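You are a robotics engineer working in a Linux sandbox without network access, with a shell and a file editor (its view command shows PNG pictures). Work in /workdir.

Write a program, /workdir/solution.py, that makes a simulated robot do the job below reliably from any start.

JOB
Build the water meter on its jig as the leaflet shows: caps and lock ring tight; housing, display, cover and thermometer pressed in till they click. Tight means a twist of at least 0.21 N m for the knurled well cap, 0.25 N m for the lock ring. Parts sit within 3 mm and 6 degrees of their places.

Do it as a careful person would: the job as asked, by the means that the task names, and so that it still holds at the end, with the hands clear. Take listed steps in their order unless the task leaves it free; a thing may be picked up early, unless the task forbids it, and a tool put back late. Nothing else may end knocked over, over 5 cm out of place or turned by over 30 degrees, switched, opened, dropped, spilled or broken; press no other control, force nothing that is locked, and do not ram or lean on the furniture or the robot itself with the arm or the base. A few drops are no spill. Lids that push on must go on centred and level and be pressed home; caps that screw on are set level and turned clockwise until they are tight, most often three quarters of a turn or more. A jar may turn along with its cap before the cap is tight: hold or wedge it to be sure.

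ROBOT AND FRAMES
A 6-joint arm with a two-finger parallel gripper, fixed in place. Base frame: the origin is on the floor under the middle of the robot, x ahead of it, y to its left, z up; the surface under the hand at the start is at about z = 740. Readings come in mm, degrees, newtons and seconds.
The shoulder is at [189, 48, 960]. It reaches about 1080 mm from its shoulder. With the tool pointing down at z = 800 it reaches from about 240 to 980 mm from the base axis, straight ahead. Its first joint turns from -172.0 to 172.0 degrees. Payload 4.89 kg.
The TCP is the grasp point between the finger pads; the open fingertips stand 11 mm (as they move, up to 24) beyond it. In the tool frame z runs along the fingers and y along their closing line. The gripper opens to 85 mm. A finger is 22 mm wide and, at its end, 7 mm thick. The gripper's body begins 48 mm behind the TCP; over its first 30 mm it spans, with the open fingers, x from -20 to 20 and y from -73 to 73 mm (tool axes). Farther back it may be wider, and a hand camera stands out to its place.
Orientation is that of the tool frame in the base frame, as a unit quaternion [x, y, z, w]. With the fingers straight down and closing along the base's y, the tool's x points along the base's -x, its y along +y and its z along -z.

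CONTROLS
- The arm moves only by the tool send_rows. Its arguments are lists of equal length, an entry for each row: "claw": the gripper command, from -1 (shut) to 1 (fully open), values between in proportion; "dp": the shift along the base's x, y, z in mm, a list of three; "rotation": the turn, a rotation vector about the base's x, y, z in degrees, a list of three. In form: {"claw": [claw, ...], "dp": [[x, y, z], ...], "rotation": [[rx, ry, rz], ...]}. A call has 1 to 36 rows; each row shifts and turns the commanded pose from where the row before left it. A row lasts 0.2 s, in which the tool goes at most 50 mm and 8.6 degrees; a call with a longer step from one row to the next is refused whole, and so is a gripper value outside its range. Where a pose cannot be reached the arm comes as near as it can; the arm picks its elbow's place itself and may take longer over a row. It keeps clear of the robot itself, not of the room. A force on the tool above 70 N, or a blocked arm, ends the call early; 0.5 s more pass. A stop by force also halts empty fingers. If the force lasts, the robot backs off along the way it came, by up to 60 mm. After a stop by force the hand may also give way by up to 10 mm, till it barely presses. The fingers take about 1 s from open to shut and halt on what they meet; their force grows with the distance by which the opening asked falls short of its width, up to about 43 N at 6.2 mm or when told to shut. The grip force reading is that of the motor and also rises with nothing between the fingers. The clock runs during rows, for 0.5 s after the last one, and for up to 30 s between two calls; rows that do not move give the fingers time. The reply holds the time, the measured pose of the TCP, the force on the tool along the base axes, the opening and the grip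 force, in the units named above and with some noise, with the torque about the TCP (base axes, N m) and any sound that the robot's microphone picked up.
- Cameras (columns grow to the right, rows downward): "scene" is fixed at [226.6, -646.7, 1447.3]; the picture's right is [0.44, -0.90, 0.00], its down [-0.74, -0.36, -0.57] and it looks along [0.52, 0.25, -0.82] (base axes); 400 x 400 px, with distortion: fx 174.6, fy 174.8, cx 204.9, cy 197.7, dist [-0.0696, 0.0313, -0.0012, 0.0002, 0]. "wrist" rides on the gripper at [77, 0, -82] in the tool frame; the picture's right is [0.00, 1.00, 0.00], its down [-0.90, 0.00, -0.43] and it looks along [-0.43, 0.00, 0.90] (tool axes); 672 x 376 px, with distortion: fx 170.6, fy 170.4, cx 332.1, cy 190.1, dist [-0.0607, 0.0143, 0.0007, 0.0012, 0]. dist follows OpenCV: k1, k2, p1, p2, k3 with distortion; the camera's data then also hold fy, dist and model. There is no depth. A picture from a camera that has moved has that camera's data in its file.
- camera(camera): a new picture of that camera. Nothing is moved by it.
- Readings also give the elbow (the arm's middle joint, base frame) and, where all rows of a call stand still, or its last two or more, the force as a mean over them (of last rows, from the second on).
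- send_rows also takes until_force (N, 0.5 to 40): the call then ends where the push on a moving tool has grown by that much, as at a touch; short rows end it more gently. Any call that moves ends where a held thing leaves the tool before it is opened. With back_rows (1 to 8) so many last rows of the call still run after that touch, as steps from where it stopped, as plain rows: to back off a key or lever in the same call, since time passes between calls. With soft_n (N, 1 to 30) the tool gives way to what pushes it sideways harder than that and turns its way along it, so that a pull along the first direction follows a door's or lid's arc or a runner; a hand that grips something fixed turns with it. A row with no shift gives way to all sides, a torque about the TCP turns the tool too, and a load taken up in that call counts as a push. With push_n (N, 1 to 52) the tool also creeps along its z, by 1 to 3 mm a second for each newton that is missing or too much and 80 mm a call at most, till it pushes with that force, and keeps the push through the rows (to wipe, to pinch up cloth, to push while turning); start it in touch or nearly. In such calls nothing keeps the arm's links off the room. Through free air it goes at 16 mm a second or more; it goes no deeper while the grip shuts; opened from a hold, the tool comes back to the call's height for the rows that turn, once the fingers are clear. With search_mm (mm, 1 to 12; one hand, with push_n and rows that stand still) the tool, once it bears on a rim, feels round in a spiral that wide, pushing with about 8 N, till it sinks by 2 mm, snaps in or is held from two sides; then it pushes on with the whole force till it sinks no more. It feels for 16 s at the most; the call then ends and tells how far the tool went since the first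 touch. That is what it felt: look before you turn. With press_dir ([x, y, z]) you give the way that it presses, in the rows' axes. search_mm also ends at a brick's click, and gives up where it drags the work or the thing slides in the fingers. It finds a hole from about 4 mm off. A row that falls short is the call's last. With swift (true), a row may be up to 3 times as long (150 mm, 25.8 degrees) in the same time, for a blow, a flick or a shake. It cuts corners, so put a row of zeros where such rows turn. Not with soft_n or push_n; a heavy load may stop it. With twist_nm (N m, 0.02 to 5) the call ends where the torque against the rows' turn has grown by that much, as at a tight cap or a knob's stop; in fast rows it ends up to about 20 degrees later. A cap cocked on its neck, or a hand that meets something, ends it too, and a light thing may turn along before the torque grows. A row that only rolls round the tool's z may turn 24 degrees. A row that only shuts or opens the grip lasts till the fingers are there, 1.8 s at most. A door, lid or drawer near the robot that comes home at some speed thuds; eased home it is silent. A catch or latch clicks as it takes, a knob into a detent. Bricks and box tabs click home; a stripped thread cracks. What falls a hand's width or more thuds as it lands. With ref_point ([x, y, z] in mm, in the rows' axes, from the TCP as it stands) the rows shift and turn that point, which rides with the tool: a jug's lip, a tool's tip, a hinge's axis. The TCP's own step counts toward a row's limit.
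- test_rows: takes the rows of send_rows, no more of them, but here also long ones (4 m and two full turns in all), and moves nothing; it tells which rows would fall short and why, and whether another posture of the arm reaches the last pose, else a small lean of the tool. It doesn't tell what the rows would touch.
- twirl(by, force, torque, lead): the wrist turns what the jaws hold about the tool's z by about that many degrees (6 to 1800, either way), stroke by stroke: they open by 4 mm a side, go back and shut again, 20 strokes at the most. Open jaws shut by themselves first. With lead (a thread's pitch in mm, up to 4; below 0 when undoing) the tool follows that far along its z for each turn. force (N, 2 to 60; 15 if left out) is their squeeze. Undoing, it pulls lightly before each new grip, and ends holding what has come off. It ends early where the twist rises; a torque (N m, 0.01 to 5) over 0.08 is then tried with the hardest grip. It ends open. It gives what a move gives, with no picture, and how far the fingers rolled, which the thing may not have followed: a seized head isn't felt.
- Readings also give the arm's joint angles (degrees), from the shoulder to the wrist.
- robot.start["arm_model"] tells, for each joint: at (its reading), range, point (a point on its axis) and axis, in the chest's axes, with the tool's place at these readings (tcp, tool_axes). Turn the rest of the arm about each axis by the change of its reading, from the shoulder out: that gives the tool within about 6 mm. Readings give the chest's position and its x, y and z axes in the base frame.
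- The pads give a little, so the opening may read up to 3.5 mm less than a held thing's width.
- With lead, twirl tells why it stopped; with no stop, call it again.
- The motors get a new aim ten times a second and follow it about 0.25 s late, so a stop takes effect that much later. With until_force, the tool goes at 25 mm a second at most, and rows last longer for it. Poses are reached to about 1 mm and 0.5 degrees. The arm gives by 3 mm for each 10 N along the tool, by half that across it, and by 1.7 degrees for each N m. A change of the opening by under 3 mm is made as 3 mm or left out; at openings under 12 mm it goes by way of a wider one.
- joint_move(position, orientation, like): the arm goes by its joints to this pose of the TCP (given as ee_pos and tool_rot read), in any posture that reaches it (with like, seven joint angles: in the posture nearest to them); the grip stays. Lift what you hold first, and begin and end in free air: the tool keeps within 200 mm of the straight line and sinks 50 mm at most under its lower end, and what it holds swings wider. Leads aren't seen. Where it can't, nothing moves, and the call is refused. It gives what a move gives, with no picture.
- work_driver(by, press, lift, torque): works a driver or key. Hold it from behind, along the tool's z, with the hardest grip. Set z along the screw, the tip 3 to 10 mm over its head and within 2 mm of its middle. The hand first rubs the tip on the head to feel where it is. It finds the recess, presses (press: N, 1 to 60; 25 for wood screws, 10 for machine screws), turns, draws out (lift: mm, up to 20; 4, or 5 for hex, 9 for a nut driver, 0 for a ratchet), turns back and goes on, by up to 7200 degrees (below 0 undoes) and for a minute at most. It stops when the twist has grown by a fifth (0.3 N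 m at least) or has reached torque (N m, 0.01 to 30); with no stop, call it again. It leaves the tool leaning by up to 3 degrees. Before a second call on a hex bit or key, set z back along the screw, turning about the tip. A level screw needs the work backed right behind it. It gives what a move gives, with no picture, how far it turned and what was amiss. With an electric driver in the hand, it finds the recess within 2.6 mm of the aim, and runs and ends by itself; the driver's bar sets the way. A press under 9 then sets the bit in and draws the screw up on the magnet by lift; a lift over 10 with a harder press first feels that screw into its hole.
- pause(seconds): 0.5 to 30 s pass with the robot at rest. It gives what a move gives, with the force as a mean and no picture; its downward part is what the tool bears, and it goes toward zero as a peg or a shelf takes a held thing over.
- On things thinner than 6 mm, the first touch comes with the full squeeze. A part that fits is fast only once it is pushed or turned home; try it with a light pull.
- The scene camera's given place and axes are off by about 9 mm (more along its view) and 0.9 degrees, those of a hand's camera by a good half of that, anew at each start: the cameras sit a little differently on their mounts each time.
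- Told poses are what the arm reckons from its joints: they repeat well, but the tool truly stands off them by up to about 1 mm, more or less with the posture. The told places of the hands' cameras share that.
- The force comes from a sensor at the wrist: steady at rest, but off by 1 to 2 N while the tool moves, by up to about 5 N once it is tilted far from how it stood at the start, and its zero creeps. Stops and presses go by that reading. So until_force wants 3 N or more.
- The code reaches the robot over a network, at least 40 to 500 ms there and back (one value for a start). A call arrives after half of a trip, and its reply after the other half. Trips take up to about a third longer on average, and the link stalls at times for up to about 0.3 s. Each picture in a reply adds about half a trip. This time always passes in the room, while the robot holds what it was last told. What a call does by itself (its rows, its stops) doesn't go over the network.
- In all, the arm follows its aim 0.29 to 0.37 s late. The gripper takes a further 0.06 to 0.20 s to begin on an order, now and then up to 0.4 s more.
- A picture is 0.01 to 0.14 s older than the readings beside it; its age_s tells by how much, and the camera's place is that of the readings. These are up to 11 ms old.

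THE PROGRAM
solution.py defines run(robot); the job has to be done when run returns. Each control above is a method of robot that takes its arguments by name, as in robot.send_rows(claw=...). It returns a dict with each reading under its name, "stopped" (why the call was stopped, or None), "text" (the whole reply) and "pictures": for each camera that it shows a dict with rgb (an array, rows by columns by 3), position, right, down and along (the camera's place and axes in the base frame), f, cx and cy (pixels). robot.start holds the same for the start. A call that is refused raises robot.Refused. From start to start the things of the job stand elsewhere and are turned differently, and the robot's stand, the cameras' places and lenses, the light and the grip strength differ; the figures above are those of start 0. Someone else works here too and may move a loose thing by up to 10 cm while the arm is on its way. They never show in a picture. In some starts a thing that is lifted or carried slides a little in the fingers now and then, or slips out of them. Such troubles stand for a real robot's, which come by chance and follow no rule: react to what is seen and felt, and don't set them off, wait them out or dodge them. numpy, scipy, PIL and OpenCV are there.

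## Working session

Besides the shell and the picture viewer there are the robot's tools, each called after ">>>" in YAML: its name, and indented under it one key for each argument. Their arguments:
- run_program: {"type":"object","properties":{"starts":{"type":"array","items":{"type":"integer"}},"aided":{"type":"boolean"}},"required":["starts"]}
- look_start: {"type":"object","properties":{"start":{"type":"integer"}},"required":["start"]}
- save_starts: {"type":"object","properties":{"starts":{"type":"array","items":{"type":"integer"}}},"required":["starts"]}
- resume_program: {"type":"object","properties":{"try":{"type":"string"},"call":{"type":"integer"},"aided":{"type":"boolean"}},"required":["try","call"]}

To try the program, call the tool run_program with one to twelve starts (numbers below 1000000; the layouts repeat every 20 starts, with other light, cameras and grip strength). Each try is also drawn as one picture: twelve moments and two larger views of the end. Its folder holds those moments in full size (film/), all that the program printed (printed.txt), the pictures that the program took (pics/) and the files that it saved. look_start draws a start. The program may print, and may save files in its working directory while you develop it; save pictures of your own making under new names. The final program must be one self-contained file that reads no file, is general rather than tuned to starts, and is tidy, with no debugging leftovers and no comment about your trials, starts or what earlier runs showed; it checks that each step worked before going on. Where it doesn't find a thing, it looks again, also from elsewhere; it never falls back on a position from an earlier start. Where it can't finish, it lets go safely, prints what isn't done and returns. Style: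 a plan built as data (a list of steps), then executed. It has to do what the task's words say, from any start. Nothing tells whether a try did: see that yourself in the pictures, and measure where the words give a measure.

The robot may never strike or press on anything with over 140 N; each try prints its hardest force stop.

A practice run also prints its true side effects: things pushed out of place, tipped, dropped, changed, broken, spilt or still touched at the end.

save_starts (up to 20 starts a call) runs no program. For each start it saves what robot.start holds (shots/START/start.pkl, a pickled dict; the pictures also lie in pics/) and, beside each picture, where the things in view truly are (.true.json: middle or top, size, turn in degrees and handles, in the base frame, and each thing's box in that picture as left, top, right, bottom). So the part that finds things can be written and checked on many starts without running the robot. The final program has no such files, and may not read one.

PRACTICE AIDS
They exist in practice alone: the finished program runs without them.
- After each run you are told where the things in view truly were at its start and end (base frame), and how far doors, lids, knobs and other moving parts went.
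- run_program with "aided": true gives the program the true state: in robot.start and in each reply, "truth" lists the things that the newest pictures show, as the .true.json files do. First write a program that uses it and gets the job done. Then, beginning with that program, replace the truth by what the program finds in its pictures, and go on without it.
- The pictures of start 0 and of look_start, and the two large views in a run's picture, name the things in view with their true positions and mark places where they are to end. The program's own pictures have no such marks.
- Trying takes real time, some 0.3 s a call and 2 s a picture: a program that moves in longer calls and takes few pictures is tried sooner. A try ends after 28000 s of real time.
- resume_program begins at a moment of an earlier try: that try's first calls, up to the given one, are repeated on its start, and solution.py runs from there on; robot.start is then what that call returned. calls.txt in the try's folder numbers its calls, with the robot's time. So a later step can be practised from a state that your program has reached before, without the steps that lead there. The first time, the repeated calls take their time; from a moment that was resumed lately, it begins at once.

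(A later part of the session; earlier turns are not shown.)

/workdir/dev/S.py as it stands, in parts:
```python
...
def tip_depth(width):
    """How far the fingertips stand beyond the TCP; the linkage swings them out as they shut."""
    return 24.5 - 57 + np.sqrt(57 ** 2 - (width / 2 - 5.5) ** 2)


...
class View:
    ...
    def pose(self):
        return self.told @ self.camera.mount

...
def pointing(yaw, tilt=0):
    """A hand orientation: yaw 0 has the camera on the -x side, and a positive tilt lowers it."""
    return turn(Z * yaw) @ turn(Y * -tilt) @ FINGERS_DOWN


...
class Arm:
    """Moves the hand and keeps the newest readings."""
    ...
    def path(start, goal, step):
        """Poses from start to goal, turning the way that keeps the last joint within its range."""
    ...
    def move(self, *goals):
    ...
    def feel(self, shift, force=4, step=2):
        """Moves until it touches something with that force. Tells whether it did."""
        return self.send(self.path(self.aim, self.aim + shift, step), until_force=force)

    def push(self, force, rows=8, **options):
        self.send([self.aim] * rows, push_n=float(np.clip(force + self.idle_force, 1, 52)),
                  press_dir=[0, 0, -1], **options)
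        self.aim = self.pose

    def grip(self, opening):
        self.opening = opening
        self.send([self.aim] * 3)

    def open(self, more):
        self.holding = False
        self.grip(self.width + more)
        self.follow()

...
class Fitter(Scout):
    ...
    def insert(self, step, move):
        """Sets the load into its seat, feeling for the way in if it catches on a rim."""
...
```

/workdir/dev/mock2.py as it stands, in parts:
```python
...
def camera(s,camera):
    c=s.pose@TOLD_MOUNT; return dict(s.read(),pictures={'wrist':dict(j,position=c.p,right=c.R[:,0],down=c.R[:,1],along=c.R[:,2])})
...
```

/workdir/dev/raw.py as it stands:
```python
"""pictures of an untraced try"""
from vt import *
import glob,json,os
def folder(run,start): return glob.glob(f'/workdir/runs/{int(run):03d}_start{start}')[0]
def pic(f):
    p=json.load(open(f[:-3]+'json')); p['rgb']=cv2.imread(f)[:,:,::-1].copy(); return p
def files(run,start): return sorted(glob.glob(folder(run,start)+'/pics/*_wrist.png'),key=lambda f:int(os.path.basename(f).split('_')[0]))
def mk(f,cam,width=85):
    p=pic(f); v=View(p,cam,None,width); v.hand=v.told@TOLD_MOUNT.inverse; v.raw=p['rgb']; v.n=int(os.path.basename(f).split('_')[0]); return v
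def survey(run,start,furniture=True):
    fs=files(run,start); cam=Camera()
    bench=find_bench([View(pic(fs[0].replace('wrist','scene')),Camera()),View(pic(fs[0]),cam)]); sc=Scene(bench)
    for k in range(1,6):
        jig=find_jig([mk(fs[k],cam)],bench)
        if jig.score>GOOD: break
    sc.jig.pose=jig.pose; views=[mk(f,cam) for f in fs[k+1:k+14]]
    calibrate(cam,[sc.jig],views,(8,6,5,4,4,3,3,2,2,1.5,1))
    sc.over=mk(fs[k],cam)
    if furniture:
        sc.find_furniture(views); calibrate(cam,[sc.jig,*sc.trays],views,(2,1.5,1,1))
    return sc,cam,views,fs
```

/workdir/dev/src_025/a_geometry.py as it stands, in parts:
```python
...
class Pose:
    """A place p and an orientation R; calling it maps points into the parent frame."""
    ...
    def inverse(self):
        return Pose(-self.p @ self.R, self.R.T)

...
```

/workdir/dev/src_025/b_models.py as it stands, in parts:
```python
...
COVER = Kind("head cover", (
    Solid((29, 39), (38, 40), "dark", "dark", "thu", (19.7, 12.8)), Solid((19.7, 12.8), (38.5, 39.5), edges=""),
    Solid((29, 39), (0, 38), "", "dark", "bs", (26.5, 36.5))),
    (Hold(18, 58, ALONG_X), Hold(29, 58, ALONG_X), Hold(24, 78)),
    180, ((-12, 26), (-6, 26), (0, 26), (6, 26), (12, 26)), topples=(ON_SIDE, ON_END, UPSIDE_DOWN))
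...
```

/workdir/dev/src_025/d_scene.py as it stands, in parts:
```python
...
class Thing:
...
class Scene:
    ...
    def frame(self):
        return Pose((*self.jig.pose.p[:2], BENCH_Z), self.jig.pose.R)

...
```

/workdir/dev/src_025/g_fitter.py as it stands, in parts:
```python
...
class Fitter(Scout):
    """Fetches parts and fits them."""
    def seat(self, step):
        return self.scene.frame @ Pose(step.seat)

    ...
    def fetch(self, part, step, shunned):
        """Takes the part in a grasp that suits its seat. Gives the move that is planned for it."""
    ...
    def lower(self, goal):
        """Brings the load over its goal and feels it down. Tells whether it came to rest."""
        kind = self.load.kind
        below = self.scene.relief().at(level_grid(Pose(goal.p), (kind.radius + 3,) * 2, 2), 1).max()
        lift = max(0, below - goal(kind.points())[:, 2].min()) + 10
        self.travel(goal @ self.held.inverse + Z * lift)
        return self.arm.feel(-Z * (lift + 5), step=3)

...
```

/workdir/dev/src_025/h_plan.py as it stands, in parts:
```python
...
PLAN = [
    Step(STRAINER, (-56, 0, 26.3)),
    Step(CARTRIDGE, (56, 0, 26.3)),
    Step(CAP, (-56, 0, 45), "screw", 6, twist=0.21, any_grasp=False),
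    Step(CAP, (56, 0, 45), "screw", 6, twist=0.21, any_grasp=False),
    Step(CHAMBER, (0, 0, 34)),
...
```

```bash
cd /workdir/dev; grep -h -A60 "^== display" ../runs/024_start18[37]/trace.txt | grep -v "^ *$" | cut -c1-200 | head -120
```

```text
== display block real 4127 cpu 290 rss 341
 plan -> c1.8 g0.0 w29.9 [lean0 yaw-85 +14]->[lean0 yaw-90 +10] False seat
 pick
  #628 t1669.0 11r [ 166.3 -197.3   85.1] F [-0.4 -0.6 -0.1] Tz 0.0 w 43.9 q 53 
  #629 t1670.4 2r [ 166.  -198.3   57. ] F [-0.6 -1.   0.4] Tz 0.01 w 43.9 q 53 
  #630 pic TRUE [ 165.5 -197.2][ 0. 17.] y5 t0
  hover <display block 0.70 [ 165.6 -197.9    0. ] y5 t0.0> moved [-0.1  0.2 -0. ] print 0.198
  #631 t1672.5 2r [ 165.9 -197.8   41.7] F [-1.3 -0.9  0.3] Tz 0.01 w 43.9 q 53 
  #632 t1674.4 4r until_force=5 [ 165.8 -197.6   30.5] F [-0.4 -0.5  0.1] Tz 0.01 w 43.9 q 53 
  #633 t1676.5 3r [ 165.8 -197.6   30.4] F [-0.3 -0.4  0.3] Tz 0.01 w 30.0 q 53 
 insert
  lower
   #634 t1678.1 3r [ 165.6 -197.6   93. ] F [-0.7 -0.4  0. ] Tz -0.01 w 30.0 q 53 
   #635 t1681.5 12r [  0.2   0.3 166.8] F [-1.5 -1.1  0.6] Tz 0.02 w 30.0 q 86 
   #636 t1683.0 2r [  0.2   0.2 162.9] F [-1.1 -0.7  0.6] Tz 0.0 w 30.0 q 86 
   #637 t1685.3 8r until_force=4 [  0.2   0.5 150.8] F [-1.3 -0.1  1.1] Tz 0.0 w 30.0 q 86 STOP row 7: the force on the tool changed by as much as 
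  height 6.8
 click
  #638 t1687.1 3r [  0.2   0.4 151.6] F [-0.8 -0.1  0.6] Tz 0.01 w 30.0 q 86 
  enter_socket
   #639 t1689.7 8r push_n=19.6 [  0.4   0.4 147.8] F [-3.5  2.4 19.5] Tz 0.02 w 30.0 q 86 
  #640 t1692.3 8r push_n=14.6 [  0.5   0.5 147.7] F [-2.5  1.3 12.8] Tz 0.01 w 30.0 q 86 
  #641 t1695.0 8r push_n=22.6 [  0.4   0.7 144. ] F [-3.8  2.6 22.4] Tz 0.02 w 30.0 q 86  heard: snap
  #642 t1697.6 8r push_n=2.6 [  0.4   0.2 144. ] F [-1.2 -1.1  1.1] Tz 0.01 w 30.0 q 86 
  #643 t1699.6 3r [  0.4   0.2 143.4] F [-1.2 -0.5  0.3] Tz 0.0 w 39.6 q 86 
 check
  #644 t1701.2 3r [  0.5  -0.  188.4] F [-1.4 -0.7 -0.3] Tz -0.01 w 39.6 q 86 
  #645 pic TRUE [-0.6  0.4][114. 131.] y0 t0
  sight_in_seat -> <display block 0.69 [ -0.5  -0.1 114.7] y0 t0.6>
== plug-in thermometer real 4301 cpu 292 rss 341
 plan -> c12.6 g3.8 w14 [lean60 yaw75 +14]->[lean30 yaw61 +14] False seat
 pick
  #646 t1710.5 30r [ 331.8 -192.8   85.3] F [0.6 1.3 0.3] Tz 0.15 w 27.7 q -105 
  #647 t1711.9 2r [ 331.8 -192.5   53. ] F [-0.7  0.8  0.9] Tz 0.18 w 27.7 q -105 
  #648 pic TRUE [ 355.  -198.8][ 0. 14.] y-16 t90
  hover <plug-in thermometer 0.52 [ 373.7 -204.2    7.1] y167 t89.9> moved [-0.4  0.1  0.1]
  #649 t1714.0 2r [ 332.7 -192.6   38.5] F [0.  0.9 0.4] Tz 0.16 w 27.7 q -105 
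  #650 t1716.0 5r until_force=5 [ 333.5 -193.6   21.8] F [0.7 1.1 0.4] Tz 0.13 w 27.7 q -106 
  #651 t1718.0 3r [ 333.  -193.5   22. ] F [0.8 0.9 0.2] Tz 0.12 w 13.9 q -104 
 insert
  lower
   #652 t1719.6 3r [ 332.8 -192.9   86.8] F [0.2 1.  0. ] Tz 0.13 w 13.9 q -105 
   #653 t1723.5 14r [ 95.3  -7.2 124.1] F [-1.9 -1.  -1. ] Tz -0.02 w 13.9 q -88 
   #654 t1724.9 2r [ 94.3  -7.3 118.7] F [-1.8 -0.6 -0.1] Tz -0.04 w 13.9 q -88 
   #655 t1728.5 13r until_force=4 [93.8 -6.7 86.6] F [-2.4 -1.2  1.1] Tz 0.0 w 13.9 q -88 STOP row 13: the force on the tool changed by as much as
  height 0.0
 click
  #656 t1730.5 3r [93.8 -6.8 86.6] F [-2.2 -1.3  0.2] Tz 0.0 w 13.9 q -88 
  #657 t1733.2 8r push_n=13.9 [94.1 -6.9 86.3] F [-0.3  0.  12.6] Tz 0.0 w 13.9 q -88 
  #658 t1735.8 8r push_n=21.9 [93.7 -6.8 84.9] F [-2.7  3.7 20.3] Tz 0.06 w 13.9 q -88  heard: snap
  #659 t1738.4 8r push_n=1.9 [93.5 -6.8 85.1] F [-2.1  0.   2.5] Tz -0.01 w 13.9 q -88 
  #660 t1740.4 3r [94.  -6.8 85. ] F [-1.4 -0.5 -0.7] Tz -0.05 w 28.4 q -88 
 check
  #661 t1742.0 3r [ 94.1  -7.6 129.5] F [-1.7 -1.2 -1.1] Tz -0.02 w 28.4 q -88 
  #662 pic
  sight_in_seat -> <plug-in thermometer 0.63 [79.9  0.1 44. ] y0 t2.1>
== head cover real 4429 cpu 294 rss 341
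 plan -> c2.2 g2.0 w58 [lean0 yaw10 +14]->[lean0 yaw-0 +14] False seat
 pick
  #663 t1747.3 12r [367.8  52.1  87.4] F [-0.5 -0.2  0.1] Tz -0.02 w 71.9 q -45 
  #664 t1748.8 2r [366.5  52.2  77.9] F [-1.1 -1.   0. ] Tz 0.01 w 71.9 q -45 
--
== display block real 3522 cpu 172 rss 351
 plan -> c3.5 g2.0 w29.9 [lean6 yaw-55 +14]->[lean0 yaw90 +14] False seat
 pick
  #515 t1338.8 20r [155.9 -98.4  87.7] F [ 1.1 -0.2  0.9] Tz -0.03 w 44.1 q 46 
  #516 t1340.2 2r [155.4 -99.3  63.6] F [ 0.1 -0.1  1.1] Tz 0.0 w 44.1 q 47 
  #517 pic TRUE [ 159.2 -101.2][-2. 21.] y-145 t6
  hover <display block 0.72 [ 159.7 -100.9    1.8] y-145 t6.0> moved [0.1 0.2 0.6] print 0.17
  #518 t1342.4 2r [ 155.6 -100.4   49.5] F [ 0.5 -0.2  0.8] Tz -0.01 w 44.1 q 47 
  #519 t1344.2 4r until_force=5 [ 156.3 -100.6   35.4] F [ 0.  -0.2  0.8] Tz -0.01 w 44.1 q 47 
  #520 t1346.2 3r [ 156.3 -100.6   35.6] F [ 0.  -0.1  0.8] Tz -0.01 w 30.0 q 47 
 insert
  lower
   #521 t1347.8 3r [ 156.5 -100.6   96.8] F [ 0.2 -0.4 -0.3] Tz -0.03 w 30.0 q 47 
   #522 t1353.2 21r [ -0.8   0.3 170.4] F [ 0.2 -0.5  0.5] Tz -0.01 w 30.0 q -84 
   #523 t1354.6 2r [ -0.7   0.  165.7] F [ 0.2 -0.3  0.9] Tz -0.01 w 30.0 q -84 
   #524 t1356.8 8r until_force=4 [ -0.3  -0.2 156.4] F [-0.2 -0.5  1.8] Tz 0.0 w 30.0 q -84 STOP row 6: the force on the tool changed by as much as 
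  height 8.8
 click
  #525 t1358.6 3r [ -0.3  -0.2 156.6] F [ 0.2 -0.3  1.8] Tz 0.0 w 30.0 q -84 
  enter_socket
   #526 t1361.2 8r push_n=19.9 [  0.2   0.3 154.2] F [-5.2  1.3 18.6] Tz -0.01 w 30.0 q -84 
  #527 t1363.8 8r push_n=14.9 [  0.1   0.3 154.1] F [-3.6 -1.1 14.1] Tz 0.01 w 30.0 q -84 
  #528 t1366.5 8r push_n=22.9 [  0.4   0.4 152.8] F [-2.8  0.3 22.8] Tz -0.01 w 30.0 q -84 
  #529 t1369.1 8r push_n=28.9 [  0.4   0.3 152. ] F [-4.2  1.4 29.4] Tz -0.01 w 30.0 q -84 
  #530 t1371.8 8r push_n=34.9 [  0.    0.3 148.1] F [-4.6  2.5 33.6] Tz 0.0 w 30.0 q -84  heard: snap
  #531 t1374.5 8r push_n=2.9 [ -0.1  -0.3 148.2] F [ 0.2 -2.3  3.8] Tz 0.01 w 30.0 q -84 
  #532 t1376.3 3r [  0.   -0.2 147.2] F [ 0.4 -0.2  1.6] Tz -0.01 w 43.7 q -84 
 check
  #533 t1377.9 3r [ -0.3  -0.2 192.7] F [ 0.7 -0.3  0.3] Tz -0.02 w 43.7 q -84 
  #534 pic TRUE [ 0.1 -0.2][114. 131.] y0 t0
  sight_in_seat -> <display block 0.65 [ -0.    0.2 115.3] y0 t1.0>
== plug-in thermometer real 3754 cpu 174 rss 351
 plan -> c8.1 g6.0 w14 [lean15 yaw26 +10]->[lean15 yaw70 +14] False lying
 pick
  #535 t1384.6 11r [208.1  67.1  88.2] F [ 0.5 -1.1  1.3] Tz -0.06 w 23.8 q -35 
  #536 t1386.0 2r [208.4  67.3  62.3] F [ 0.3 -0.8  1.3] Tz -0.04 w 23.8 q -35 
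  #537 pic TRUE [210.1  58.6][ 2. 20.] y-153 t90
  hover <plug-in thermometer 0.49 [217.7  42.2  10.9] y-64 t90.3> moved [ 0.5  2.6 -0.1]
  #538 t1388.1 2r [206.3  65.9  46.8] F [ 0.2 -1.3  1.7] Tz -0.05 w 23.8 q -35 
  #539 t1389.9 4r until_force=5 [205.5  66.3  30.7] F [ 0.5 -1.1  1.9] Tz -0.05 w 23.8 q -35 
  #540 t1391.9 3r [205.5  66.3  30.7] F [ 0.6 -1.3  1.8] Tz -0.06 w 14.0 q -35 
 park
  lower
   #541 t1393.6 3r [205.6  66.2  88.3] F [ 0.3 -1.   1.2] Tz -0.06 w 14.0 q -35 
   #542 t1397.3 11r [ 77.7 -56.2 110.1] F [ 0.  -0.8  1.1] Tz -0.06 w 9.8 q -49 STOP row 2: the held thing left the tool (practice drop)
   !! it slipped out of the fingers
 look_round
  #543 t1402.3 20r [124.6 -46.9 121. ] F [0.2 0.5 0.1] Tz -0.01 w 85.0 q 74 
  #544 pic TRUE [154.2 104.6][-3. 17.] y95 t90
  #545 t1406.9 15r [ 83.6 -17.7 159.1] F [-0.5  1.  -0.3] Tz -0.01 w 85.0 q -3 
  #546 pic TRUE [154.2 104.6][-3. 17.] y95 t90
  #547 t1411.5 15r [ 43.7 -46.7 132.9] F [ 0.8 -1.3  0.8] Tz 0.13 w 85.0 q -80 
  #548 pic
 sight_in_seat -> <plug-in thermometer 0.04 [81.2 -1.  44.7] y-0 t1.1>
 assign>0.38
 search
  assign>0.38
 search_bench
```

```bash
cd /workdir/dev; grep -n "truth" tr.py | head; cat > ../solution.py <<'E'
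import sys; sys.path.insert(0,"/workdir/dev")
from S import *
def run(robot):
    arm=Arm(robot)
    def show(tag):
        r=arm.reading; print(tag,np.round(r['ee_pos'],1),np.round(r['ft_force'],1),r['width'],r['stopped'],r['text'].partition('heard')[2][:60])
    def truth():
        r=robot.camera(camera='scene'); r2=robot.camera(camera='wrist')
        print([t for t in r['truth']+r2['truth'] if 'display' in str(t) or 'board' in str(t)][:2])
    print(robot.start['text']); show('start')
    arm.grip(0); show('grip'); truth()
    arm.push(19); show('19'); truth()
    for f in (14,22,28,34):
        if arm.clicked: break
        arm.push(f); show(f)
    truth()
    arm.push(2); show(2); truth()
    arm.push(25); show(25); truth()
    arm.push(2); arm.open(14); arm.move(arm.aim+Z*45); truth()
E
```

```text
6:    out=open('trace.txt','w',buffering=1); st=dict(depth=0,r=robot.start,n=0,tag='',F=None,truth=[],meta=[],over=[]); t0=time.time()
27:                    st['truth']=r.get('truth') or []; F=st['F']
28:                    st['meta'].append(dict(n=st['n'],tag=st['tag'],width=st['r']['width'],truth=st['truth'],fits=[]))
30:                    tt=[f"{fr().inverse(t['centre'])[:2]}{np.array(t['foot_top_z'])-740} y{S.wrap(t['yaw']+135):.0f} t{t['tilt']}" for t in st['truth'] if k and t['name']==k.name]
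```

>>> resume_program:
  try: "025_start331"
  call: 412
  aided: true

```text
start 331: the program ran to its end; ended at 901 s after 19 calls; force stops 0; side effects: none; picture: runs/027_start331/film.png
truly, at the start (base frame, mm): mesh strainer middle [883.0, -30.0, 759.0], turned 115.0 degrees; non-return cartridge middle [719.0, -74.0, 763.0], turned 49.0 degrees; measuring chamber middle [674.0, -38.0, 763.0], turned -134.0 degrees; impeller middle [765.0, 11.0, 771.0], turned -152.0 degrees; drive magnet middle [283.0, -437.0, 748.0], turned -44.0 degrees; bowl seal middle [739.0, 169.0, 752.0], turned -132.0 degrees; sealing bell middle [678.0, 103.0, 759.0], turned -132.0 degrees; shield ring middle [457.0, -307.0, 750.0], turned 170.0 degrees; lithium cell middle [325.0, -255.0, 757.0], turned -107.0 degrees; lithium cell middle [434.0, -482.0, 753.0], turned -66.0 degrees; meter circuit board middle [264.0, -366.0, 759.0], turned -135.0 degrees; knurled well cap middle [782.0, 125.0, 755.0], turned -32.0 degrees; knurled well cap middle [831.0, 57.0, 755.0], turned 16.0 degrees; lock ring middle [617.0, 36.0, 756.0], turned -132.0 degrees; head housing middle [416.0, -390.0, 763.0], turned -135.0 degrees; display block middle [383.0, -167.0, 750.0], turned 73.0 degrees
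truly, at the end (base frame, mm): sealing bell middle [595.0, -194.0, 822.0], turned -163.0 degrees; lithium cell middle [614.0, -214.0, 837.0], turned -78.0 degrees; lithium cell middle [575.0, -175.0, 837.0], turned -37.0 degrees; meter circuit board middle [595.0, -194.0, 857.0], turned 46.0 degrees; knurled well cap middle [555.0, -234.0, 796.0], turned -28.0 degrees; lock ring middle [595.0, -195.0, 806.0], turned -140.0 degrees; head housing middle [595.0, -195.0, 839.0], turned -134.0 degrees; display block middle [596.0, -194.0, 862.0], turned -135.0 degrees; head cover middle [352.0, -454.0, 764.0], turned -135.0 degrees; plug-in thermometer middle [538.0, -252.0, 803.0], turned -177.0 degrees; meter body jig middle [595.0, -195.0, 771.0], turned -135.0 degrees; head parts tray middle [359.0, -355.0, 748.0], turned -135.0 degrees; water meter leaflet middle [802.0, -346.0, 873.0], turned -132.0 degrees; wet parts tray middle [740.0, 46.0, 745.0], turned -132.0 degrees
ints allow a turn about the tool's z of: [250.0, -90.0]
chest position: [0.0, -0.0, 959.9]
chest axes: [[1.0, 0.0, 0.0], [0.0, 1.0, 0.0], [0.0, 0.0, 1.0]]
stopped in row 13: the force on the tool changed by as much as was asked; the commanded pose now lies on the row's line, as far along as the tool got
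start [ 518.8 -257.1  821.5] [ 3.4 -0.5  1.6] 13.6 stopped in row 13: the force on the tool changed by as much as was asked; the commanded pose now lies on the row's line, as far along as the tool got 
grip [ 518.8 -257.   821.5] [ 3.3 -0.3  0.7] 13.6 None 
[{'name': 'meter circuit board', 'centre': [595.0, -194.0, 857.0], 'size': [51.0, 68.0, 11.0], 'yaw': 46.0, 'tilt': 0, 'foot_top_z': [851.0, 862.0]}, {'name': 'display block', 'centre': [596.0, -194.0, 862.0], 'size': [44.0, 30.0, 17.0], 'yaw': -135.0, 'tilt': 0, 'foot_top_z': [854.0, 871.0]}]
19 [ 518.4 -257.2  819.8] [ 4.7  1.4 20. ] 13.6 None : snap
[{'name': 'meter circuit board', 'centre': [595.0, -194.0, 857.0], 'size': [51.0, 68.0, 11.0], 'yaw': 46.0, 'tilt': 0, 'foot_top_z': [851.0, 862.0]}, {'name': 'display block', 'centre': [596.0, -194.0, 862.0], 'size': [44.0, 30.0, 17.0], 'yaw': -135.0, 'tilt': 0, 'foot_top_z': [854.0, 871.0]}]
[{'name': 'meter circuit board', 'centre': [595.0, -194.0, 857.0], 'size': [51.0, 68.0, 11.0], 'yaw': 46.0, 'tilt': 0, 'foot_top_z': [851.0, 862.0]}, {'name': 'display block', 'centre': [596.0, -194.0, 862.0], 'size': [44.0, 30.0, 17.0], 'yaw': -135.0, 'tilt': 0, 'foot_top_z': [854.0, 871.0]}]
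2 [ 518.6 -257.1  820. ] [ 3.7 -0.2  3.6] 13.6 None 
[{'name': 'meter circuit board', 'centre': [595.0, -194.0, 857.0], 'size': [51.0, 68.0, 11.0], 'yaw': 46.0, 'tilt': 0, 'foot_top_z': [851.0, 862.0]}, {'name': 'display block', 'centre': [596.0, -194.0, 862.0], 'size': [44.0, 30.0, 17.0], 'yaw': -135.0, 'tilt': 0, 'foot_top_z': [854.0, 871.0]}]
25 [ 518.4 -257.2  819.6] [ 4.1  2.4 25.8] 13.6 None 
[{'name': 'meter circuit board', 'centre': [595.0, -194.0, 857.0], 'size': [51.0, 68.0, 11.0], 'yaw': 46.0, 'tilt': 0, 'foot_top_z': [851.0, 862.0]}, {'name': 'display block', 'centre': [596.0, -194.0, 862.0], 'size': [44.0, 30.0, 17.0], 'yaw': -135.0, 'tilt': 0, 'foot_top_z': [854.0, 871.0]}]
[{'name': 'meter circuit board', 'centre': [595.0, -194.0, 857.0], 'size': [51.0, 68.0, 11.0], 'yaw': 46.0, 'tilt': 0, 'foot_top_z': [851.0, 862.0]}, {'name': 'display block', 'centre': [596.0, -194.0, 862.0], 'size': [44.0, 30.0, 17.0], 'yaw': -135.0, 'tilt': 0, 'foot_top_z': [854.0, 871.0]}]
```

```bash
cd /workdir/dev; cat > ../solution.py <<'E'
import sys; sys.path.insert(0,"/workdir/dev")
from S import *
def run(robot):
    arm=Arm(robot); arm.opening=58-4.5
    def show(tag):
        r=arm.reading; print(tag,np.round(r['ee_pos'],1),np.round(r['ft_force'],1),np.round(r['ft_torque'],2),r['width'],r['stopped'],r['text'].partition('heard')[2][:60])
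    def truth():
        r=robot.camera(camera='scene'); r2=robot.camera(camera='wrist')
        print('   ',{t['name'][:9]:(t['centre'],t['tilt'],t['yaw']) for t in r['truth']+r2['truth'] if any(k in t['name'] for k in ('display','board','cover','housing'))})
    show('start'); truth()
    arm.push(6,12,soft_n=1); show('soft'); truth()
    arm.push(8,12,search_mm=4); show('search'); print(arm.reading['text'][-300:]); truth()
    arm.grip(0); show('grip'); truth()
    for f in (14,22,28,34):
        if arm.clicked: break
        arm.push(f); show(f); truth()
    arm.push(2); show(2)
    arm.open(14); arm.move(arm.aim+Z*45); truth()
E
```

```text
(no output)
```

>>> resume_program:
  try: "025_start331"
  call: 429
  aided: true

```text
start 331: the program ran to its end; ended at 939 s after 22 calls; force stops 0; side effects: none; picture: runs/028_start331/film.png
truly, at the start (base frame, mm): mesh strainer middle [883.0, -30.0, 759.0], turned 115.0 degrees; non-return cartridge middle [719.0, -74.0, 763.0], turned 49.0 degrees; measuring chamber middle [674.0, -38.0, 763.0], turned -134.0 degrees; impeller middle [765.0, 11.0, 771.0], turned -152.0 degrees; drive magnet middle [283.0, -437.0, 748.0], turned -44.0 degrees; bowl seal middle [739.0, 169.0, 752.0], turned -132.0 degrees; sealing bell middle [678.0, 103.0, 759.0], turned -132.0 degrees; shield ring middle [457.0, -307.0, 750.0], turned 170.0 degrees; lithium cell middle [325.0, -255.0, 757.0], turned -107.0 degrees; lithium cell middle [434.0, -482.0, 753.0], turned -66.0 degrees; meter circuit board middle [264.0, -366.0, 759.0], turned -135.0 degrees; knurled well cap middle [782.0, 125.0, 755.0], turned -32.0 degrees; knurled well cap middle [831.0, 57.0, 755.0], turned 16.0 degrees;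 lock ring middle [617.0, 36.0, 756.0], turned -132.0 degrees; head housing middle [416.0, -390.0, 763.0], turned -135.0 degrees; display block middle [383.0, -167.0, 750.0], turned 73.0 degrees
truly, at the end (base frame, mm): knurled well cap middle [555.0, -234.0, 796.0], turned -28.0 degrees; knurled well cap middle [634.0, -155.0, 796.0], turned 4.0 degrees; lock ring middle [595.0, -195.0, 806.0], turned -140.0 degrees; head housing middle [595.0, -195.0, 839.0], turned -134.0 degrees; display block middle [595.0, -195.0, 864.0], turned -135.0 degrees; head cover middle [595.0, -195.0, 856.0], turned -135.0 degrees; plug-in thermometer middle [538.0, -252.0, 803.0], turned -179.0 degrees; meter body jig middle [595.0, -195.0, 771.0], turned -135.0 degrees; water meter leaflet middle [802.0, -346.0, 873.0], turned -132.0 degrees; wet parts tray middle [740.0, 46.0, 745.0], turned -132.0 degrees; head parts tray middle [359.0, -355.0, 748.0], turned -135.0 degrees
start [ 595.2 -193.7  897.6] [ 0.8 -0.2  1.2] [0.04 0.1  0.04] 58.0 stopped in row 12: the force on the tool changed by as much as was asked; the commanded pose now lies on the row's line, as far along as the tool got 
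    {'meter cir': ([594.0, -195.0, 857.0], 0, 46.0), 'head hous': ([595.0, -195.0, 839.0], 0, -134.0), 'display b': ([594.0, -195.0, 864.0], 5, -134.0), 'head cove': ([595.0, -194.0, 873.0], 1, -135.0)}
soft [ 595.3 -193.3  897.4] [ 1.5 -0.3  4.5] [-0.04  0.03  0.04] 58.0 None 
    {'meter cir': ([594.0, -195.0, 857.0], 0, 46.0), 'head hous': ([595.0, -195.0, 839.0], 0, -134.0), 'display b': ([594.0, -195.0, 864.0], 6, -134.0), 'head cove': ([595.0, -193.0, 873.0], 0, -135.0)}
search [ 595.2 -194.5  882.2] [ 0.  -0.8  1.8] [0.03 0.02 0.02] 58.0 stopped in row 12: it sank and bears again, or is held from two sides; the commanded pose is now the measured one 
e tool's z of: [160.0, -180.0]
the tool went since the first touch: [-0.2, -1.1, -15.1]
chest position: [0.0, -0.0, 959.9]
chest axes: [[1.0, 0.0, 0.0], [0.0, 1.0, 0.0], [0.0, 0.0, 1.0]]
stopped in row 12: it sank and bears again, or is held from two sides; the commanded pose is now the measured one
    {'meter cir': ([595.0, -195.0, 857.0], 0, 45.0), 'head hous': ([595.0, -195.0, 839.0], 0, -134.0), 'display b': ([594.0, -195.0, 864.0], 5, -135.0), 'head cove': ([595.0, -194.0, 858.0], 0, -135.0)}
grip [ 595.2 -194.5  882.3] [ 0.1 -0.2  1. ] [0.03 0.02 0.02] 58.0 None 
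    {'head hous': ([595.0, -195.0, 839.0], 0, -134.0), 'display b': ([594.0, -195.0, 864.0], 5, -135.0), 'head cove': ([595.0, -194.0, 858.0], 0, -135.0)}
14 [ 595.5 -194.9  882. ] [-0.8  0.  12.1] [0.01 0.09 0.02] 58.0 None 
    {'head hous': ([595.0, -195.0, 839.0], 0, -134.0), 'display b': ([594.0, -195.0, 864.0], 5, -135.0), 'head cove': ([595.0, -195.0, 857.0], 0, -135.0), 'meter cir': ([595.0, -195.0, 857.0], 0, 45.0)}
22 [ 595.1 -194.7  881. ] [-3.1  2.4 19.9] [0.1  0.26 0.03] 58.0 None : snap
    {'meter cir': ([595.0, -195.0, 857.0], 0, 45.0), 'head hous': ([595.0, -195.0, 839.0], 0, -134.0), 'display b': ([595.0, -195.0, 864.0], 3, -135.0), 'head cove': ([595.0, -195.0, 856.0], 0, -135.0)}
2 [ 595.1 -194.7  881. ] [ 0.7 -0.5  1.1] [0.01 0.12 0.03] 58.0 None 
    {'head hous': ([595.0, -195.0, 839.0], 0, -134.0), 'display b': ([595.0, -195.0, 864.0], 3, -135.0), 'head cove': ([595.0, -195.0, 856.0], 0, -135.0)}
```

```bash
cd /workdir/dev; cat > ../solution.py <<'E'
import sys; sys.path.insert(0,"/workdir/dev")
from S import *
def run(robot):
    arm=Arm(robot); arm.opening=58-4.5
    def show(tag):
        r=arm.reading; print(tag,np.round(r['ee_pos'],1),np.round(r['ft_force'],1),np.round(r['ft_torque'],2),r['width'],r['stopped'],r['text'].partition('heard')[2][:60])
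    def truth():
        r=robot.camera(camera='scene'); r2=robot.camera(camera='wrist')
        print('   ',{t['name'][:9]:(t['centre'],t['tilt'],t['yaw']) for t in r['truth']+r2['truth'] if any(k in t['name'] for k in ('display','board','cover','housing'))})
    show('start'); truth()
    if arm.pose.p[2]>920: arm.feel(-Z*(arm.pose.p[2]-912),step=3); show('feel'); truth()
    for i in range(7):
        s=arm.feel(-Z*3,step=3); show('feel'); truth()
        if s: break
E
```

```text
(no output)
```

>>> resume_program:
  try: "025_start331"
  call: 428
  aided: true

```text
start 331: the program ran to its end; ended at 924 s after 23 calls; force stops 0; side effects: wm cover is still touched; picture: runs/029_start331/film.png
truly, at the start (base frame, mm): mesh strainer middle [883.0, -30.0, 759.0], turned 115.0 degrees; non-return cartridge middle [719.0, -74.0, 763.0], turned 49.0 degrees; measuring chamber middle [674.0, -38.0, 763.0], turned -134.0 degrees; impeller middle [765.0, 11.0, 771.0], turned -152.0 degrees; drive magnet middle [283.0, -437.0, 748.0], turned -44.0 degrees; bowl seal middle [739.0, 169.0, 752.0], turned -132.0 degrees; sealing bell middle [678.0, 103.0, 759.0], turned -132.0 degrees; shield ring middle [457.0, -307.0, 750.0], turned 170.0 degrees; lithium cell middle [325.0, -255.0, 757.0], turned -107.0 degrees; lithium cell middle [434.0, -482.0, 753.0], turned -66.0 degrees; meter circuit board middle [264.0, -366.0, 759.0], turned -135.0 degrees; knurled well cap middle [782.0, 125.0, 755.0], turned -32.0 degrees; knurled well cap middle [831.0, 57.0, 755.0], turned 16.0 degrees; lock ring middle [617.0, 36.0, 756.0], turned -132.0 degrees; head housing middle [416.0, -390.0, 763.0], turned -135.0 degrees; display block middle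 [383.0, -167.0, 750.0], turned 73.0 degrees
truly, at the end (base frame, mm): meter circuit board middle [594.0, -195.0, 857.0], turned 46.0 degrees; knurled well cap middle [555.0, -234.0, 796.0], turned -28.0 degrees; knurled well cap middle [634.0, -155.0, 796.0], turned 4.0 degrees; lock ring middle [595.0, -195.0, 806.0], turned -140.0 degrees; head housing middle [595.0, -195.0, 839.0], turned -134.0 degrees; display block middle [594.0, -195.0, 864.0], turned -134.0 degrees; head cover middle [595.0, -194.0, 873.0], turned -135.0 degrees; plug-in thermometer middle [538.0, -252.0, 803.0], turned -179.0 degrees; meter body jig middle [595.0, -195.0, 771.0], turned -135.0 degrees; water meter leaflet middle [802.0, -346.0, 873.0], turned -132.0 degrees; wet parts tray middle [740.0, 46.0, 745.0], turned -132.0 degrees; head parts tray middle [359.0, -355.0, 748.0], turned -135.0 degrees
start [ 595.  -193.6  925.5] [ 0.2 -0.1  0.4] [0.03 0.04 0.03] 58.0 None 
    {'meter cir': ([594.0, -195.0, 857.0], 0, 46.0), 'head hous': ([595.0, -195.0, 839.0], 0, -134.0), 'display b': ([594.0, -195.0, 864.0], 5, -134.0), 'head cove': ([595.0, -193.0, 901.0], 1, -135.0)}
feel [ 595.2 -193.5  911.8] [ 0.4 -0.5  0.2] [0.1  0.05 0.04] 58.0 None 
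    {'meter cir': ([594.0, -195.0, 857.0], 0, 46.0), 'head hous': ([595.0, -195.0, 839.0], 0, -134.0), 'head cove': ([595.0, -193.0, 887.0], 1, -135.0), 'display b': ([594.0, -195.0, 864.0], 5, -134.0)}
feel [ 595.1 -193.6  909.2] [ 0.3 -0.6  0.2] [0.1  0.06 0.01] 58.0 None 
    {'meter cir': ([594.0, -195.0, 857.0], 0, 46.0), 'head hous': ([595.0, -195.0, 839.0], 0, -134.0), 'display b': ([594.0, -195.0, 864.0], 5, -134.0), 'head cove': ([595.0, -193.0, 884.0], 1, -135.0)}
feel [ 594.9 -193.4  905.8] [ 0.3 -0.3  0.1] [0.05 0.04 0.03] 58.0 None 
    {'meter cir': ([594.0, -195.0, 857.0], 0, 46.0), 'head hous': ([595.0, -195.0, 839.0], 0, -134.0), 'display b': ([594.0, -195.0, 864.0], 5, -134.0), 'head cove': ([595.0, -193.0, 881.0], 1, -135.0)}
feel [ 595.1 -193.7  902.6] [ 0.1 -0.4  0.5] [0.08 0.02 0.03] 58.0 None 
    {'meter cir': ([594.0, -195.0, 857.0], 0, 46.0), 'head hous': ([595.0, -195.0, 839.0], 0, -134.0), 'display b': ([594.0, -195.0, 864.0], 5, -134.0), 'head cove': ([595.0, -193.0, 878.0], 1, -135.0)}
feel [ 595.2 -193.7  900.3] [ 0.2 -0.6  0.2] [0.11 0.02 0.02] 58.0 None 
    {'meter cir': ([594.0, -195.0, 857.0], 0, 46.0), 'head hous': ([595.0, -195.0, 839.0], 0, -134.0), 'display b': ([594.0, -195.0, 864.0], 5, -134.0), 'head cove': ([595.0, -193.0, 876.0], 1, -135.0)}
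feel [ 595.1 -193.6  897.6] [-0.2 -0.4  1.1] [0.08 0.02 0.03] 58.0 None 
    {'meter cir': ([594.0, -195.0, 857.0], 0, 46.0), 'head hous': ([595.0, -195.0, 839.0], 0, -134.0), 'display b': ([594.0, -195.0, 864.0], 5, -134.0), 'head cove': ([595.0, -193.0, 873.0], 0, -135.0)}
feel [ 595.1 -193.6  897.6] [ 0.  -0.4  0.5] [ 0.08 -0.01  0.03] 58.0 stopped in row 1: the force on the tool changed by as much as was asked; the commanded pose now lies on the row's line, as far along as the tool got 
    {'meter cir': ([594.0, -195.0, 857.0], 0, 46.0), 'head hous': ([595.0, -195.0, 839.0], 0, -134.0), 'display b': ([594.0, -195.0, 864.0], 5, -134.0), 'head cove': ([595.0, -194.0, 873.0], 0, -135.0)}
```

```bash
cd /workdir/dev; cat > ../solution.py <<'E'
import sys,os; sys.path.insert(0,"/workdir/dev")
from raw import *
def run(robot):
    sc,cam,views,fs=survey(25,331)
    class R:
        start=robot.start; Refused=robot.Refused
        camera=staticmethod(robot.camera)
        @staticmethod
        def send_rows(**k):
            r=robot.send_rows(**k)
            print(len(k['dp']),'rows',np.round(sc.frame.inverse(r['ee_pos']),1),np.round(r['ft_force'],1),r['width'],r['stopped'],r['text'].partition('heard')[2][:60]); truth()
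            return r
    def truth():
        r=robot.camera(camera='scene'); r2=robot.camera(camera='wrist')
        print('   ',{t['name'][:9]:(t['centre'],t['tilt'],t['yaw']) for t in r['truth']+r2['truth'] if any(k in t['name'] for k in ('display','board','cover','housing'))})
    F=Fitter(R); F.scene=sc; F.arm.wrist_camera=cam; truth()
    sc.parts=[Thing(s.kind,F.seat(s),True) for s in PLAN[:-1]]+[Thing(COVER,Pose((352,-454,744),yaw=-135))]
    print(np.round(F.arm.pose.p,1),F.arm.pose.R.round(2).tolist(),F.arm.width)
    F.arm.open(14) if F.arm.width<20 else None
    F.arm.move(F.arm.aim+Z*45)
    move=F.fetch(sc.parts[-1],PLAN[-1],[])
    F.lower(move.place.hand@move.grasp.held)
E
```

```text
(no output)
```

>>> resume_program:
  try: "025_start331"
  call: 416
  aided: true

```text
start 331: the program ran to its end; ended at 928 s after 36 calls; force stops 0; side effects: wm cover is still touched; picture: runs/030_start331/film.png
truly, at the start (base frame, mm): mesh strainer middle [883.0, -30.0, 759.0], turned 115.0 degrees; non-return cartridge middle [719.0, -74.0, 763.0], turned 49.0 degrees; measuring chamber middle [674.0, -38.0, 763.0], turned -134.0 degrees; impeller middle [765.0, 11.0, 771.0], turned -152.0 degrees; drive magnet middle [283.0, -437.0, 748.0], turned -44.0 degrees; bowl seal middle [739.0, 169.0, 752.0], turned -132.0 degrees; sealing bell middle [678.0, 103.0, 759.0], turned -132.0 degrees; shield ring middle [457.0, -307.0, 750.0], turned 170.0 degrees; lithium cell middle [325.0, -255.0, 757.0], turned -107.0 degrees; lithium cell middle [434.0, -482.0, 753.0], turned -66.0 degrees; meter circuit board middle [264.0, -366.0, 759.0], turned -135.0 degrees; knurled well cap middle [782.0, 125.0, 755.0], turned -32.0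 degrees; knurled well cap middle [831.0, 57.0, 755.0], turned 16.0 degrees; lock ring middle [617.0, 36.0, 756.0], turned -132.0 degrees; head housing middle [416.0, -390.0, 763.0], turned -135.0 degrees; display block middle [383.0, -167.0, 750.0], turned 73.0 degrees
truly, at the end (base frame, mm): meter circuit board middle [594.0, -195.0, 857.0], turned 46.0 degrees; knurled well cap middle [555.0, -234.0, 796.0], turned -28.0 degrees; knurled well cap middle [634.0, -155.0, 796.0], turned 4.0 degrees; lock ring middle [595.0, -195.0, 806.0], turned -140.0 degrees; head housing middle [595.0, -195.0, 839.0], turned -134.0 degrees; display block middle [594.0, -195.0, 864.0], turned -134.0 degrees; head cover middle [598.0, -194.0, 873.0], turned -135.0 degrees; plug-in thermometer middle [538.0, -252.0, 803.0], turned -179.0 degrees; meter body jig middle [595.0, -195.0, 771.0], turned -135.0 degrees; water meter leaflet middle [802.0, -346.0, 873.0], turned -132.0 degrees; wet parts tray middle [740.0, 46.0, 745.0], turned -132.0 degrees; head parts tray middle [359.0, -355.0, 748.0], turned -135.0 degrees
0.8] 27.2 None 
    {'meter cir': ([594.0, -195.0, 857.0], 0, 46.0), 'head hous': ([595.0, -195.0, 839.0], 0, -134.0), 'display b': ([594.0, -195.0, 864.0], 5, -134.0), 'head cove': ([352.0, -454.0, 764.0], 0, -135.0)}
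3 rows [100.7 -11.9 124.7] [ 3.6 -1.2  0. ] 27.2 None 
    {'meter cir': ([594.0, -195.0, 857.0], 0, 46.0), 'head hous': ([595.0, -195.0, 839.0], 0, -134.0), 'display b': ([594.0, -195.0, 864.0], 5, -134.0), 'head cove': ([352.0, -454.0, 764.0], 0, -135.0)}
17 rows [357.1   9.3  87.2] [ 0.8 -0.1  0.3] 72.1 None 
    {'meter cir': ([594.0, -195.0, 857.0], 0, 46.0), 'head hous': ([595.0, -195.0, 839.0], 0, -134.0), 'display b': ([594.0, -195.0, 864.0], 5, -134.0), 'head cove': ([352.0, -454.0, 764.0], 0, -135.0)}
2 rows [357.5  10.3  77.4] [ 0.6 -0.3  0.3] 72.1 None 
    {'head hous': ([595.0, -195.0, 839.0], 0, -134.0), 'head cove': ([352.0, -454.0, 764.0], 0, -135.0)}
2 rows [356.6  10.4  62.5] [ 0.  -0.8  0.6] 72.1 None 
    {'head cove': ([352.0, -454.0, 764.0], 0, -135.0)}
4 rows [357.1  10.5  48.5] [ 0.4 -0.1  0.8] 72.1 None 
    {'meter cir': ([594.0, -195.0, 857.0], 0, 46.0), 'display b': ([594.0, -195.0, 864.0], 5, -134.0), 'head cove': ([352.0, -454.0, 764.0], 0, -135.0)}
3 rows [357.   10.5  48.6] [0.4 0.1 0.8] 58.0 None 
    {'meter cir': ([594.0, -195.0, 857.0], 0, 46.0), 'display b': ([594.0, -195.0, 864.0], 5, -134.0), 'head cove': ([353.0, -454.0, 764.0], 0, -135.0)}
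3 rows [356.9  10.3 106.5] [ 0.7 -1.  -0.4] 58.0 None 
    {'head cove': ([353.0, -453.0, 822.0], 0, -135.0), 'head hous': ([595.0, -195.0, 839.0], 0, -134.0)}
15 rows [ -0.5  -0.3 189.2] [-0.4 -0.8 -0.6] 58.0 None 
    {'meter cir': ([594.0, -195.0, 857.0], 0, 46.0), 'head hous': ([595.0, -195.0, 839.0], 0, -134.0), 'display b': ([594.0, -195.0, 864.0], 5, -134.0), 'head cove': ([598.0, -193.0, 905.0], 0, -135.0)}
2 rows [ -0.3  -0.1 185. ] [-0.1 -0.5 -0.2] 58.0 None 
    {'meter cir': ([594.0, -195.0, 857.0], 0, 46.0), 'head hous': ([595.0, -195.0, 839.0], 0, -134.0), 'display b': ([594.0, -195.0, 864.0], 5, -134.0), 'head cove': ([598.0, -193.0, 901.0], 0, -135.0)}
17 rows [ -0.2   0.1 157.4] [ 0.3 -0.2  1.2] 58.0 stopped in row 12: the force on the tool changed by as much as was asked; the commanded pose now lies on the row's line, as far along as the tool got 
    {'meter cir': ([594.0, -195.0, 857.0], 0, 46.0), 'head hous': ([595.0, -195.0, 839.0], 0, -134.0), 'head cove': ([598.0, -194.0, 873.0], 0, -135.0), 'display b': ([594.0, -195.0, 864.0], 5, -134.0)}
```

```bash
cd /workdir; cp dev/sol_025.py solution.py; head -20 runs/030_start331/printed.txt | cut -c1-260
```

```text
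    {'meter cir': ([594.0, -195.0, 857.0], 0, 46.0), 'head hous': ([595.0, -195.0, 839.0], 0, -134.0), 'display b': ([594.0, -195.0, 864.0], 5, -134.0), 'head cove': ([352.0, -454.0, 764.0], 0, -135.0)}
[ 518.7 -257.2  820.2] [[-0.48, -0.26, 0.84], [-0.13, 0.97, 0.23], [-0.87, 0.0, -0.5]] 13.6
3 rows [100.8 -11.2  80.2] [ 3.8 -0.6  0.8] 27.2 None 
    {'meter cir': ([594.0, -195.0, 857.0], 0, 46.0), 'head hous': ([595.0, -195.0, 839.0], 0, -134.0), 'display b': ([594.0, -195.0, 864.0], 5, -134.0), 'head cove': ([352.0, -454.0, 764.0], 0, -135.0)}
3 rows [100.7 -11.9 124.7] [ 3.6 -1.2  0. ] 27.2 None 
    {'meter cir': ([594.0, -195.0, 857.0], 0, 46.0), 'head hous': ([595.0, -195.0, 839.0], 0, -134.0), 'display b': ([594.0, -195.0, 864.0], 5, -134.0), 'head cove': ([352.0, -454.0, 764.0], 0, -135.0)}
17 rows [357.1   9.3  87.2] [ 0.8 -0.1  0.3] 72.1 None 
    {'meter cir': ([594.0, -195.0, 857.0], 0, 46.0), 'head hous': ([595.0, -195.0, 839.0], 0, -134.0), 'display b': ([594.0, -195.0, 864.0], 5, -134.0), 'head cove': ([352.0, -454.0, 764.0], 0, -135.0)}
2 rows [357.5  10.3  77.4] [ 0.6 -0.3  0.3] 72.1 None 
    {'head hous': ([595.0, -195.0, 839.0], 0, -134.0), 'head cove': ([352.0, -454.0, 764.0], 0, -135.0)}
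2 rows [356.6  10.4  62.5] [ 0.  -0.8  0.6] 72.1 None 
    {'head cove': ([352.0, -454.0, 764.0], 0, -135.0)}
4 rows [357.1  10.5  48.5] [ 0.4 -0.1  0.8] 72.1 None 
    {'meter cir': ([594.0, -195.0, 857.0], 0, 46.0), 'display b': ([594.0, -195.0, 864.0], 5, -134.0), 'head cove': ([352.0, -454.0, 764.0], 0, -135.0)}
3 rows [357.   10.5  48.6] [0.4 0.1 0.8] 58.0 None 
    {'meter cir': ([594.0, -195.0, 857.0], 0, 46.0), 'display b': ([594.0, -195.0, 864.0], 5, -134.0), 'head cove': ([353.0, -454.0, 764.0], 0, -135.0)}
3 rows [356.9  10.3 106.5] [ 0.7 -1.  -0.4] 58.0 None 
    {'head cove': ([353.0, -453.0, 822.0], 0, -135.0), 'head hous': ([595.0, -195.0, 839.0], 0, -134.0)}
15 rows [ -0.5  -0.3 189.2] [-0.4 -0.8 -0.6] 58.0 None 
    {'meter cir': ([594.0, -195.0, 857.0], 0, 46.0), 'head hous': ([595.0, -195.0, 839.0], 0, -134.0), 'display b': ([594.0, -195.0, 864.0], 5, -134.0), 'head cove': ([598.0, -193.0, 905.0], 0, -135.0)}
```

```bash
cd /workdir/dev; cat > ../solution.py <<'E'
import sys; sys.path.insert(0,"/workdir/dev")
from S import *
def run(robot):
    arm=Arm(robot); arm.opening=0
    def show(tag):
        r=arm.reading; print(tag,np.round(r['ee_pos'],1),np.round(r['ft_force'],1),np.round(r['ft_torque'],2),r['width'],r['stopped'],r['text'].partition('heard')[2][:80])
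    def truth():
        r=robot.camera(camera='scene'); r2=robot.camera(camera='wrist')
        print('   ',{t['name'][:9]:(t['centre'],t['tilt'],t['yaw']) for t in r['truth']+r2['truth'] if any(k in t['name'] for k in ('display','board','jig','housing','thermo'))})
    show('start'); print(robot.start['text']); truth()
    arm.push(2); show(2); truth()
    arm.open(14); arm.move(arm.aim+Z*45); truth()
    fr=Pose((595,-194.5,740),yaw=-135); opening=22
    hand=Pose(fr((0,0,113.6+17+tip_depth(opening))),fr.R@pointing(180))
    arm.move(arm.aim+Z*70); arm.opening=opening; arm.move(hand+Z*45); arm.move(hand+Z*17); truth()
    arm.feel(-Z*22); show('feel'); truth()
    for f in (15,25,35):
        arm.push(f); show(f); truth()
    arm.push(2); arm.move(arm.aim+Z*45); truth()
E
```

```text
(no output)
```

>>> resume_program:
  try: "025_start331"
  call: 415
  aided: true

```text
start 331: the program ran to its end; ended at 919 s after 30 calls; force stops 0; side effects: none; picture: runs/031_start331/film.png
truly, at the start (base frame, mm): mesh strainer middle [883.0, -30.0, 759.0], turned 115.0 degrees; non-return cartridge middle [719.0, -74.0, 763.0], turned 49.0 degrees; measuring chamber middle [674.0, -38.0, 763.0], turned -134.0 degrees; impeller middle [765.0, 11.0, 771.0], turned -152.0 degrees; drive magnet middle [283.0, -437.0, 748.0], turned -44.0 degrees; bowl seal middle [739.0, 169.0, 752.0], turned -132.0 degrees; sealing bell middle [678.0, 103.0, 759.0], turned -132.0 degrees; shield ring middle [457.0, -307.0, 750.0], turned 170.0 degrees; lithium cell middle [325.0, -255.0, 757.0], turned -107.0 degrees; lithium cell middle [434.0, -482.0, 753.0], turned -66.0 degrees; meter circuit board middle [264.0, -366.0, 759.0], turned -135.0 degrees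; knurled well cap middle [782.0, 125.0, 755.0], turned -32.0 degrees; knurled well cap middle [831.0, 57.0, 755.0], turned 16.0 degrees; lock ring middle [617.0, 36.0, 756.0], turned -132.0 degrees; head housing middle [416.0, -390.0, 763.0], turned -135.0 degrees; display block middle [383.0, -167.0, 750.0], turned 73.0 degrees
truly, at the end (base frame, mm): meter circuit board middle [595.0, -195.0, 857.0], turned 46.0 degrees; knurled well cap middle [555.0, -234.0, 796.0], turned -28.0 degrees; knurled well cap middle [634.0, -155.0, 796.0], turned 4.0 degrees; lock ring middle [595.0, -195.0, 806.0], turned -140.0 degrees; head housing middle [595.0, -195.0, 839.0], turned -134.0 degrees; display block middle [595.0, -195.0, 862.0], turned -134.0 degrees; head cover middle [352.0, -454.0, 764.0], turned -135.0 degrees; plug-in thermometer middle [538.0, -252.0, 803.0], turned -179.0 degrees; meter body jig middle [595.0, -195.0, 771.0], turned -135.0 degrees; water meter leaflet middle [802.0, -346.0, 873.0], turned -132.0 degrees; wet parts tray middle [740.0, 46.0, 745.0], turned -132.0 degrees; head parts tray middle [359.0, -355.0, 748.0], turned -135.0 degrees
[3.7 0.6 3.5] [-0.04  0.18  0.08] 13.6 None 
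    {'meter cir': ([594.0, -195.0, 857.0], 0, 46.0), 'head hous': ([595.0, -195.0, 839.0], 0, -134.0), 'display b': ([594.0, -195.0, 864.0], 5, -134.0), 'plug-in t': ([538.0, -252.0, 803.0], 0, -179.0), 'meter bod': ([595.0, -195.0, 771.0], 0, -135.0)}
    {'meter cir': ([594.0, -195.0, 857.0], 0, 46.0), 'head hous': ([595.0, -195.0, 839.0], 0, -134.0), 'display b': ([594.0, -195.0, 864.0], 5, -134.0), 'plug-in t': ([538.0, -252.0, 803.0], 0, -179.0), 'meter bod': ([595.0, -195.0, 771.0], 0, -135.0)}
    {'meter cir': ([594.0, -195.0, 857.0], 0, 46.0), 'head hous': ([595.0, -195.0, 839.0], 0, -134.0), 'display b': ([594.0, -195.0, 864.0], 5, -134.0), 'plug-in t': ([538.0, -252.0, 803.0], 0, -179.0), 'meter bod': ([595.0, -195.0, 771.0], 0, -135.0)}
feel [ 595.6 -194.2  896.6] [ 0.6 -0.1  0.6] [0.04 0.09 0.01] 22.4 stopped in row 10: the force on the tool changed by as much as was asked; the commanded pose now lies on the row's line, as far along as the tool got 
    {'meter cir': ([594.0, -195.0, 857.0], 0, 46.0), 'head hous': ([595.0, -195.0, 839.0], 0, -134.0), 'display b': ([595.0, -195.0, 864.0], 0, -134.0), 'plug-in t': ([538.0, -252.0, 803.0], 0, -179.0), 'meter bod': ([595.0, -195.0, 771.0], 0, -135.0)}
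15 [ 595.5 -194.7  894.6] [-1.9  1.2 16.3] [0.21 0.23 0.03] 22.8 None 
    {'meter cir': ([594.0, -195.0, 857.0], 0, 46.0), 'head hous': ([595.0, -195.0, 839.0], 0, -134.0), 'display b': ([595.0, -195.0, 862.0], 0, -134.0), 'plug-in t': ([538.0, -252.0, 803.0], 0, -179.0), 'meter bod': ([595.0, -195.0, 771.0], 0, -135.0)}
25 [ 595.5 -194.7  894.4] [-1.8  0.3 25.2] [0.19 0.17 0.03] 22.8 None 
    {'meter cir': ([595.0, -195.0, 857.0], 0, 46.0), 'head hous': ([595.0, -195.0, 839.0], 0, -134.0), 'display b': ([595.0, -195.0, 862.0], 1, -134.0), 'plug-in t': ([538.0, -252.0, 803.0], 0, -179.0), 'meter bod': ([595.0, -195.0, 771.0], 0, -135.0)}
35 [ 595.9 -194.9  893.9] [-1.9  2.8 34.5] [0.23 0.27 0.  ] 21.2 None 
    {'meter cir': ([595.0, -195.0, 857.0], 2, 46.0), 'head hous': ([595.0, -195.0, 839.0], 0, -134.0), 'display b': ([595.0, -195.0, 862.0], 3, -134.0), 'plug-in t': ([538.0, -252.0, 803.0], 0, -179.0), 'meter bod': ([595.0, -195.0, 771.0], 0, -135.0)}
    {'meter cir': ([595.0, -195.0, 857.0], 0, 46.0), 'head hous': ([595.0, -195.0, 839.0], 0, -134.0), 'display b': ([595.0, -195.0, 862.0], 0, -134.0), 'plug-in t': ([538.0, -252.0, 803.0], 0, -179.0), 'meter bod': ([595.0, -195.0, 771.0], 0, -135.0)}
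```

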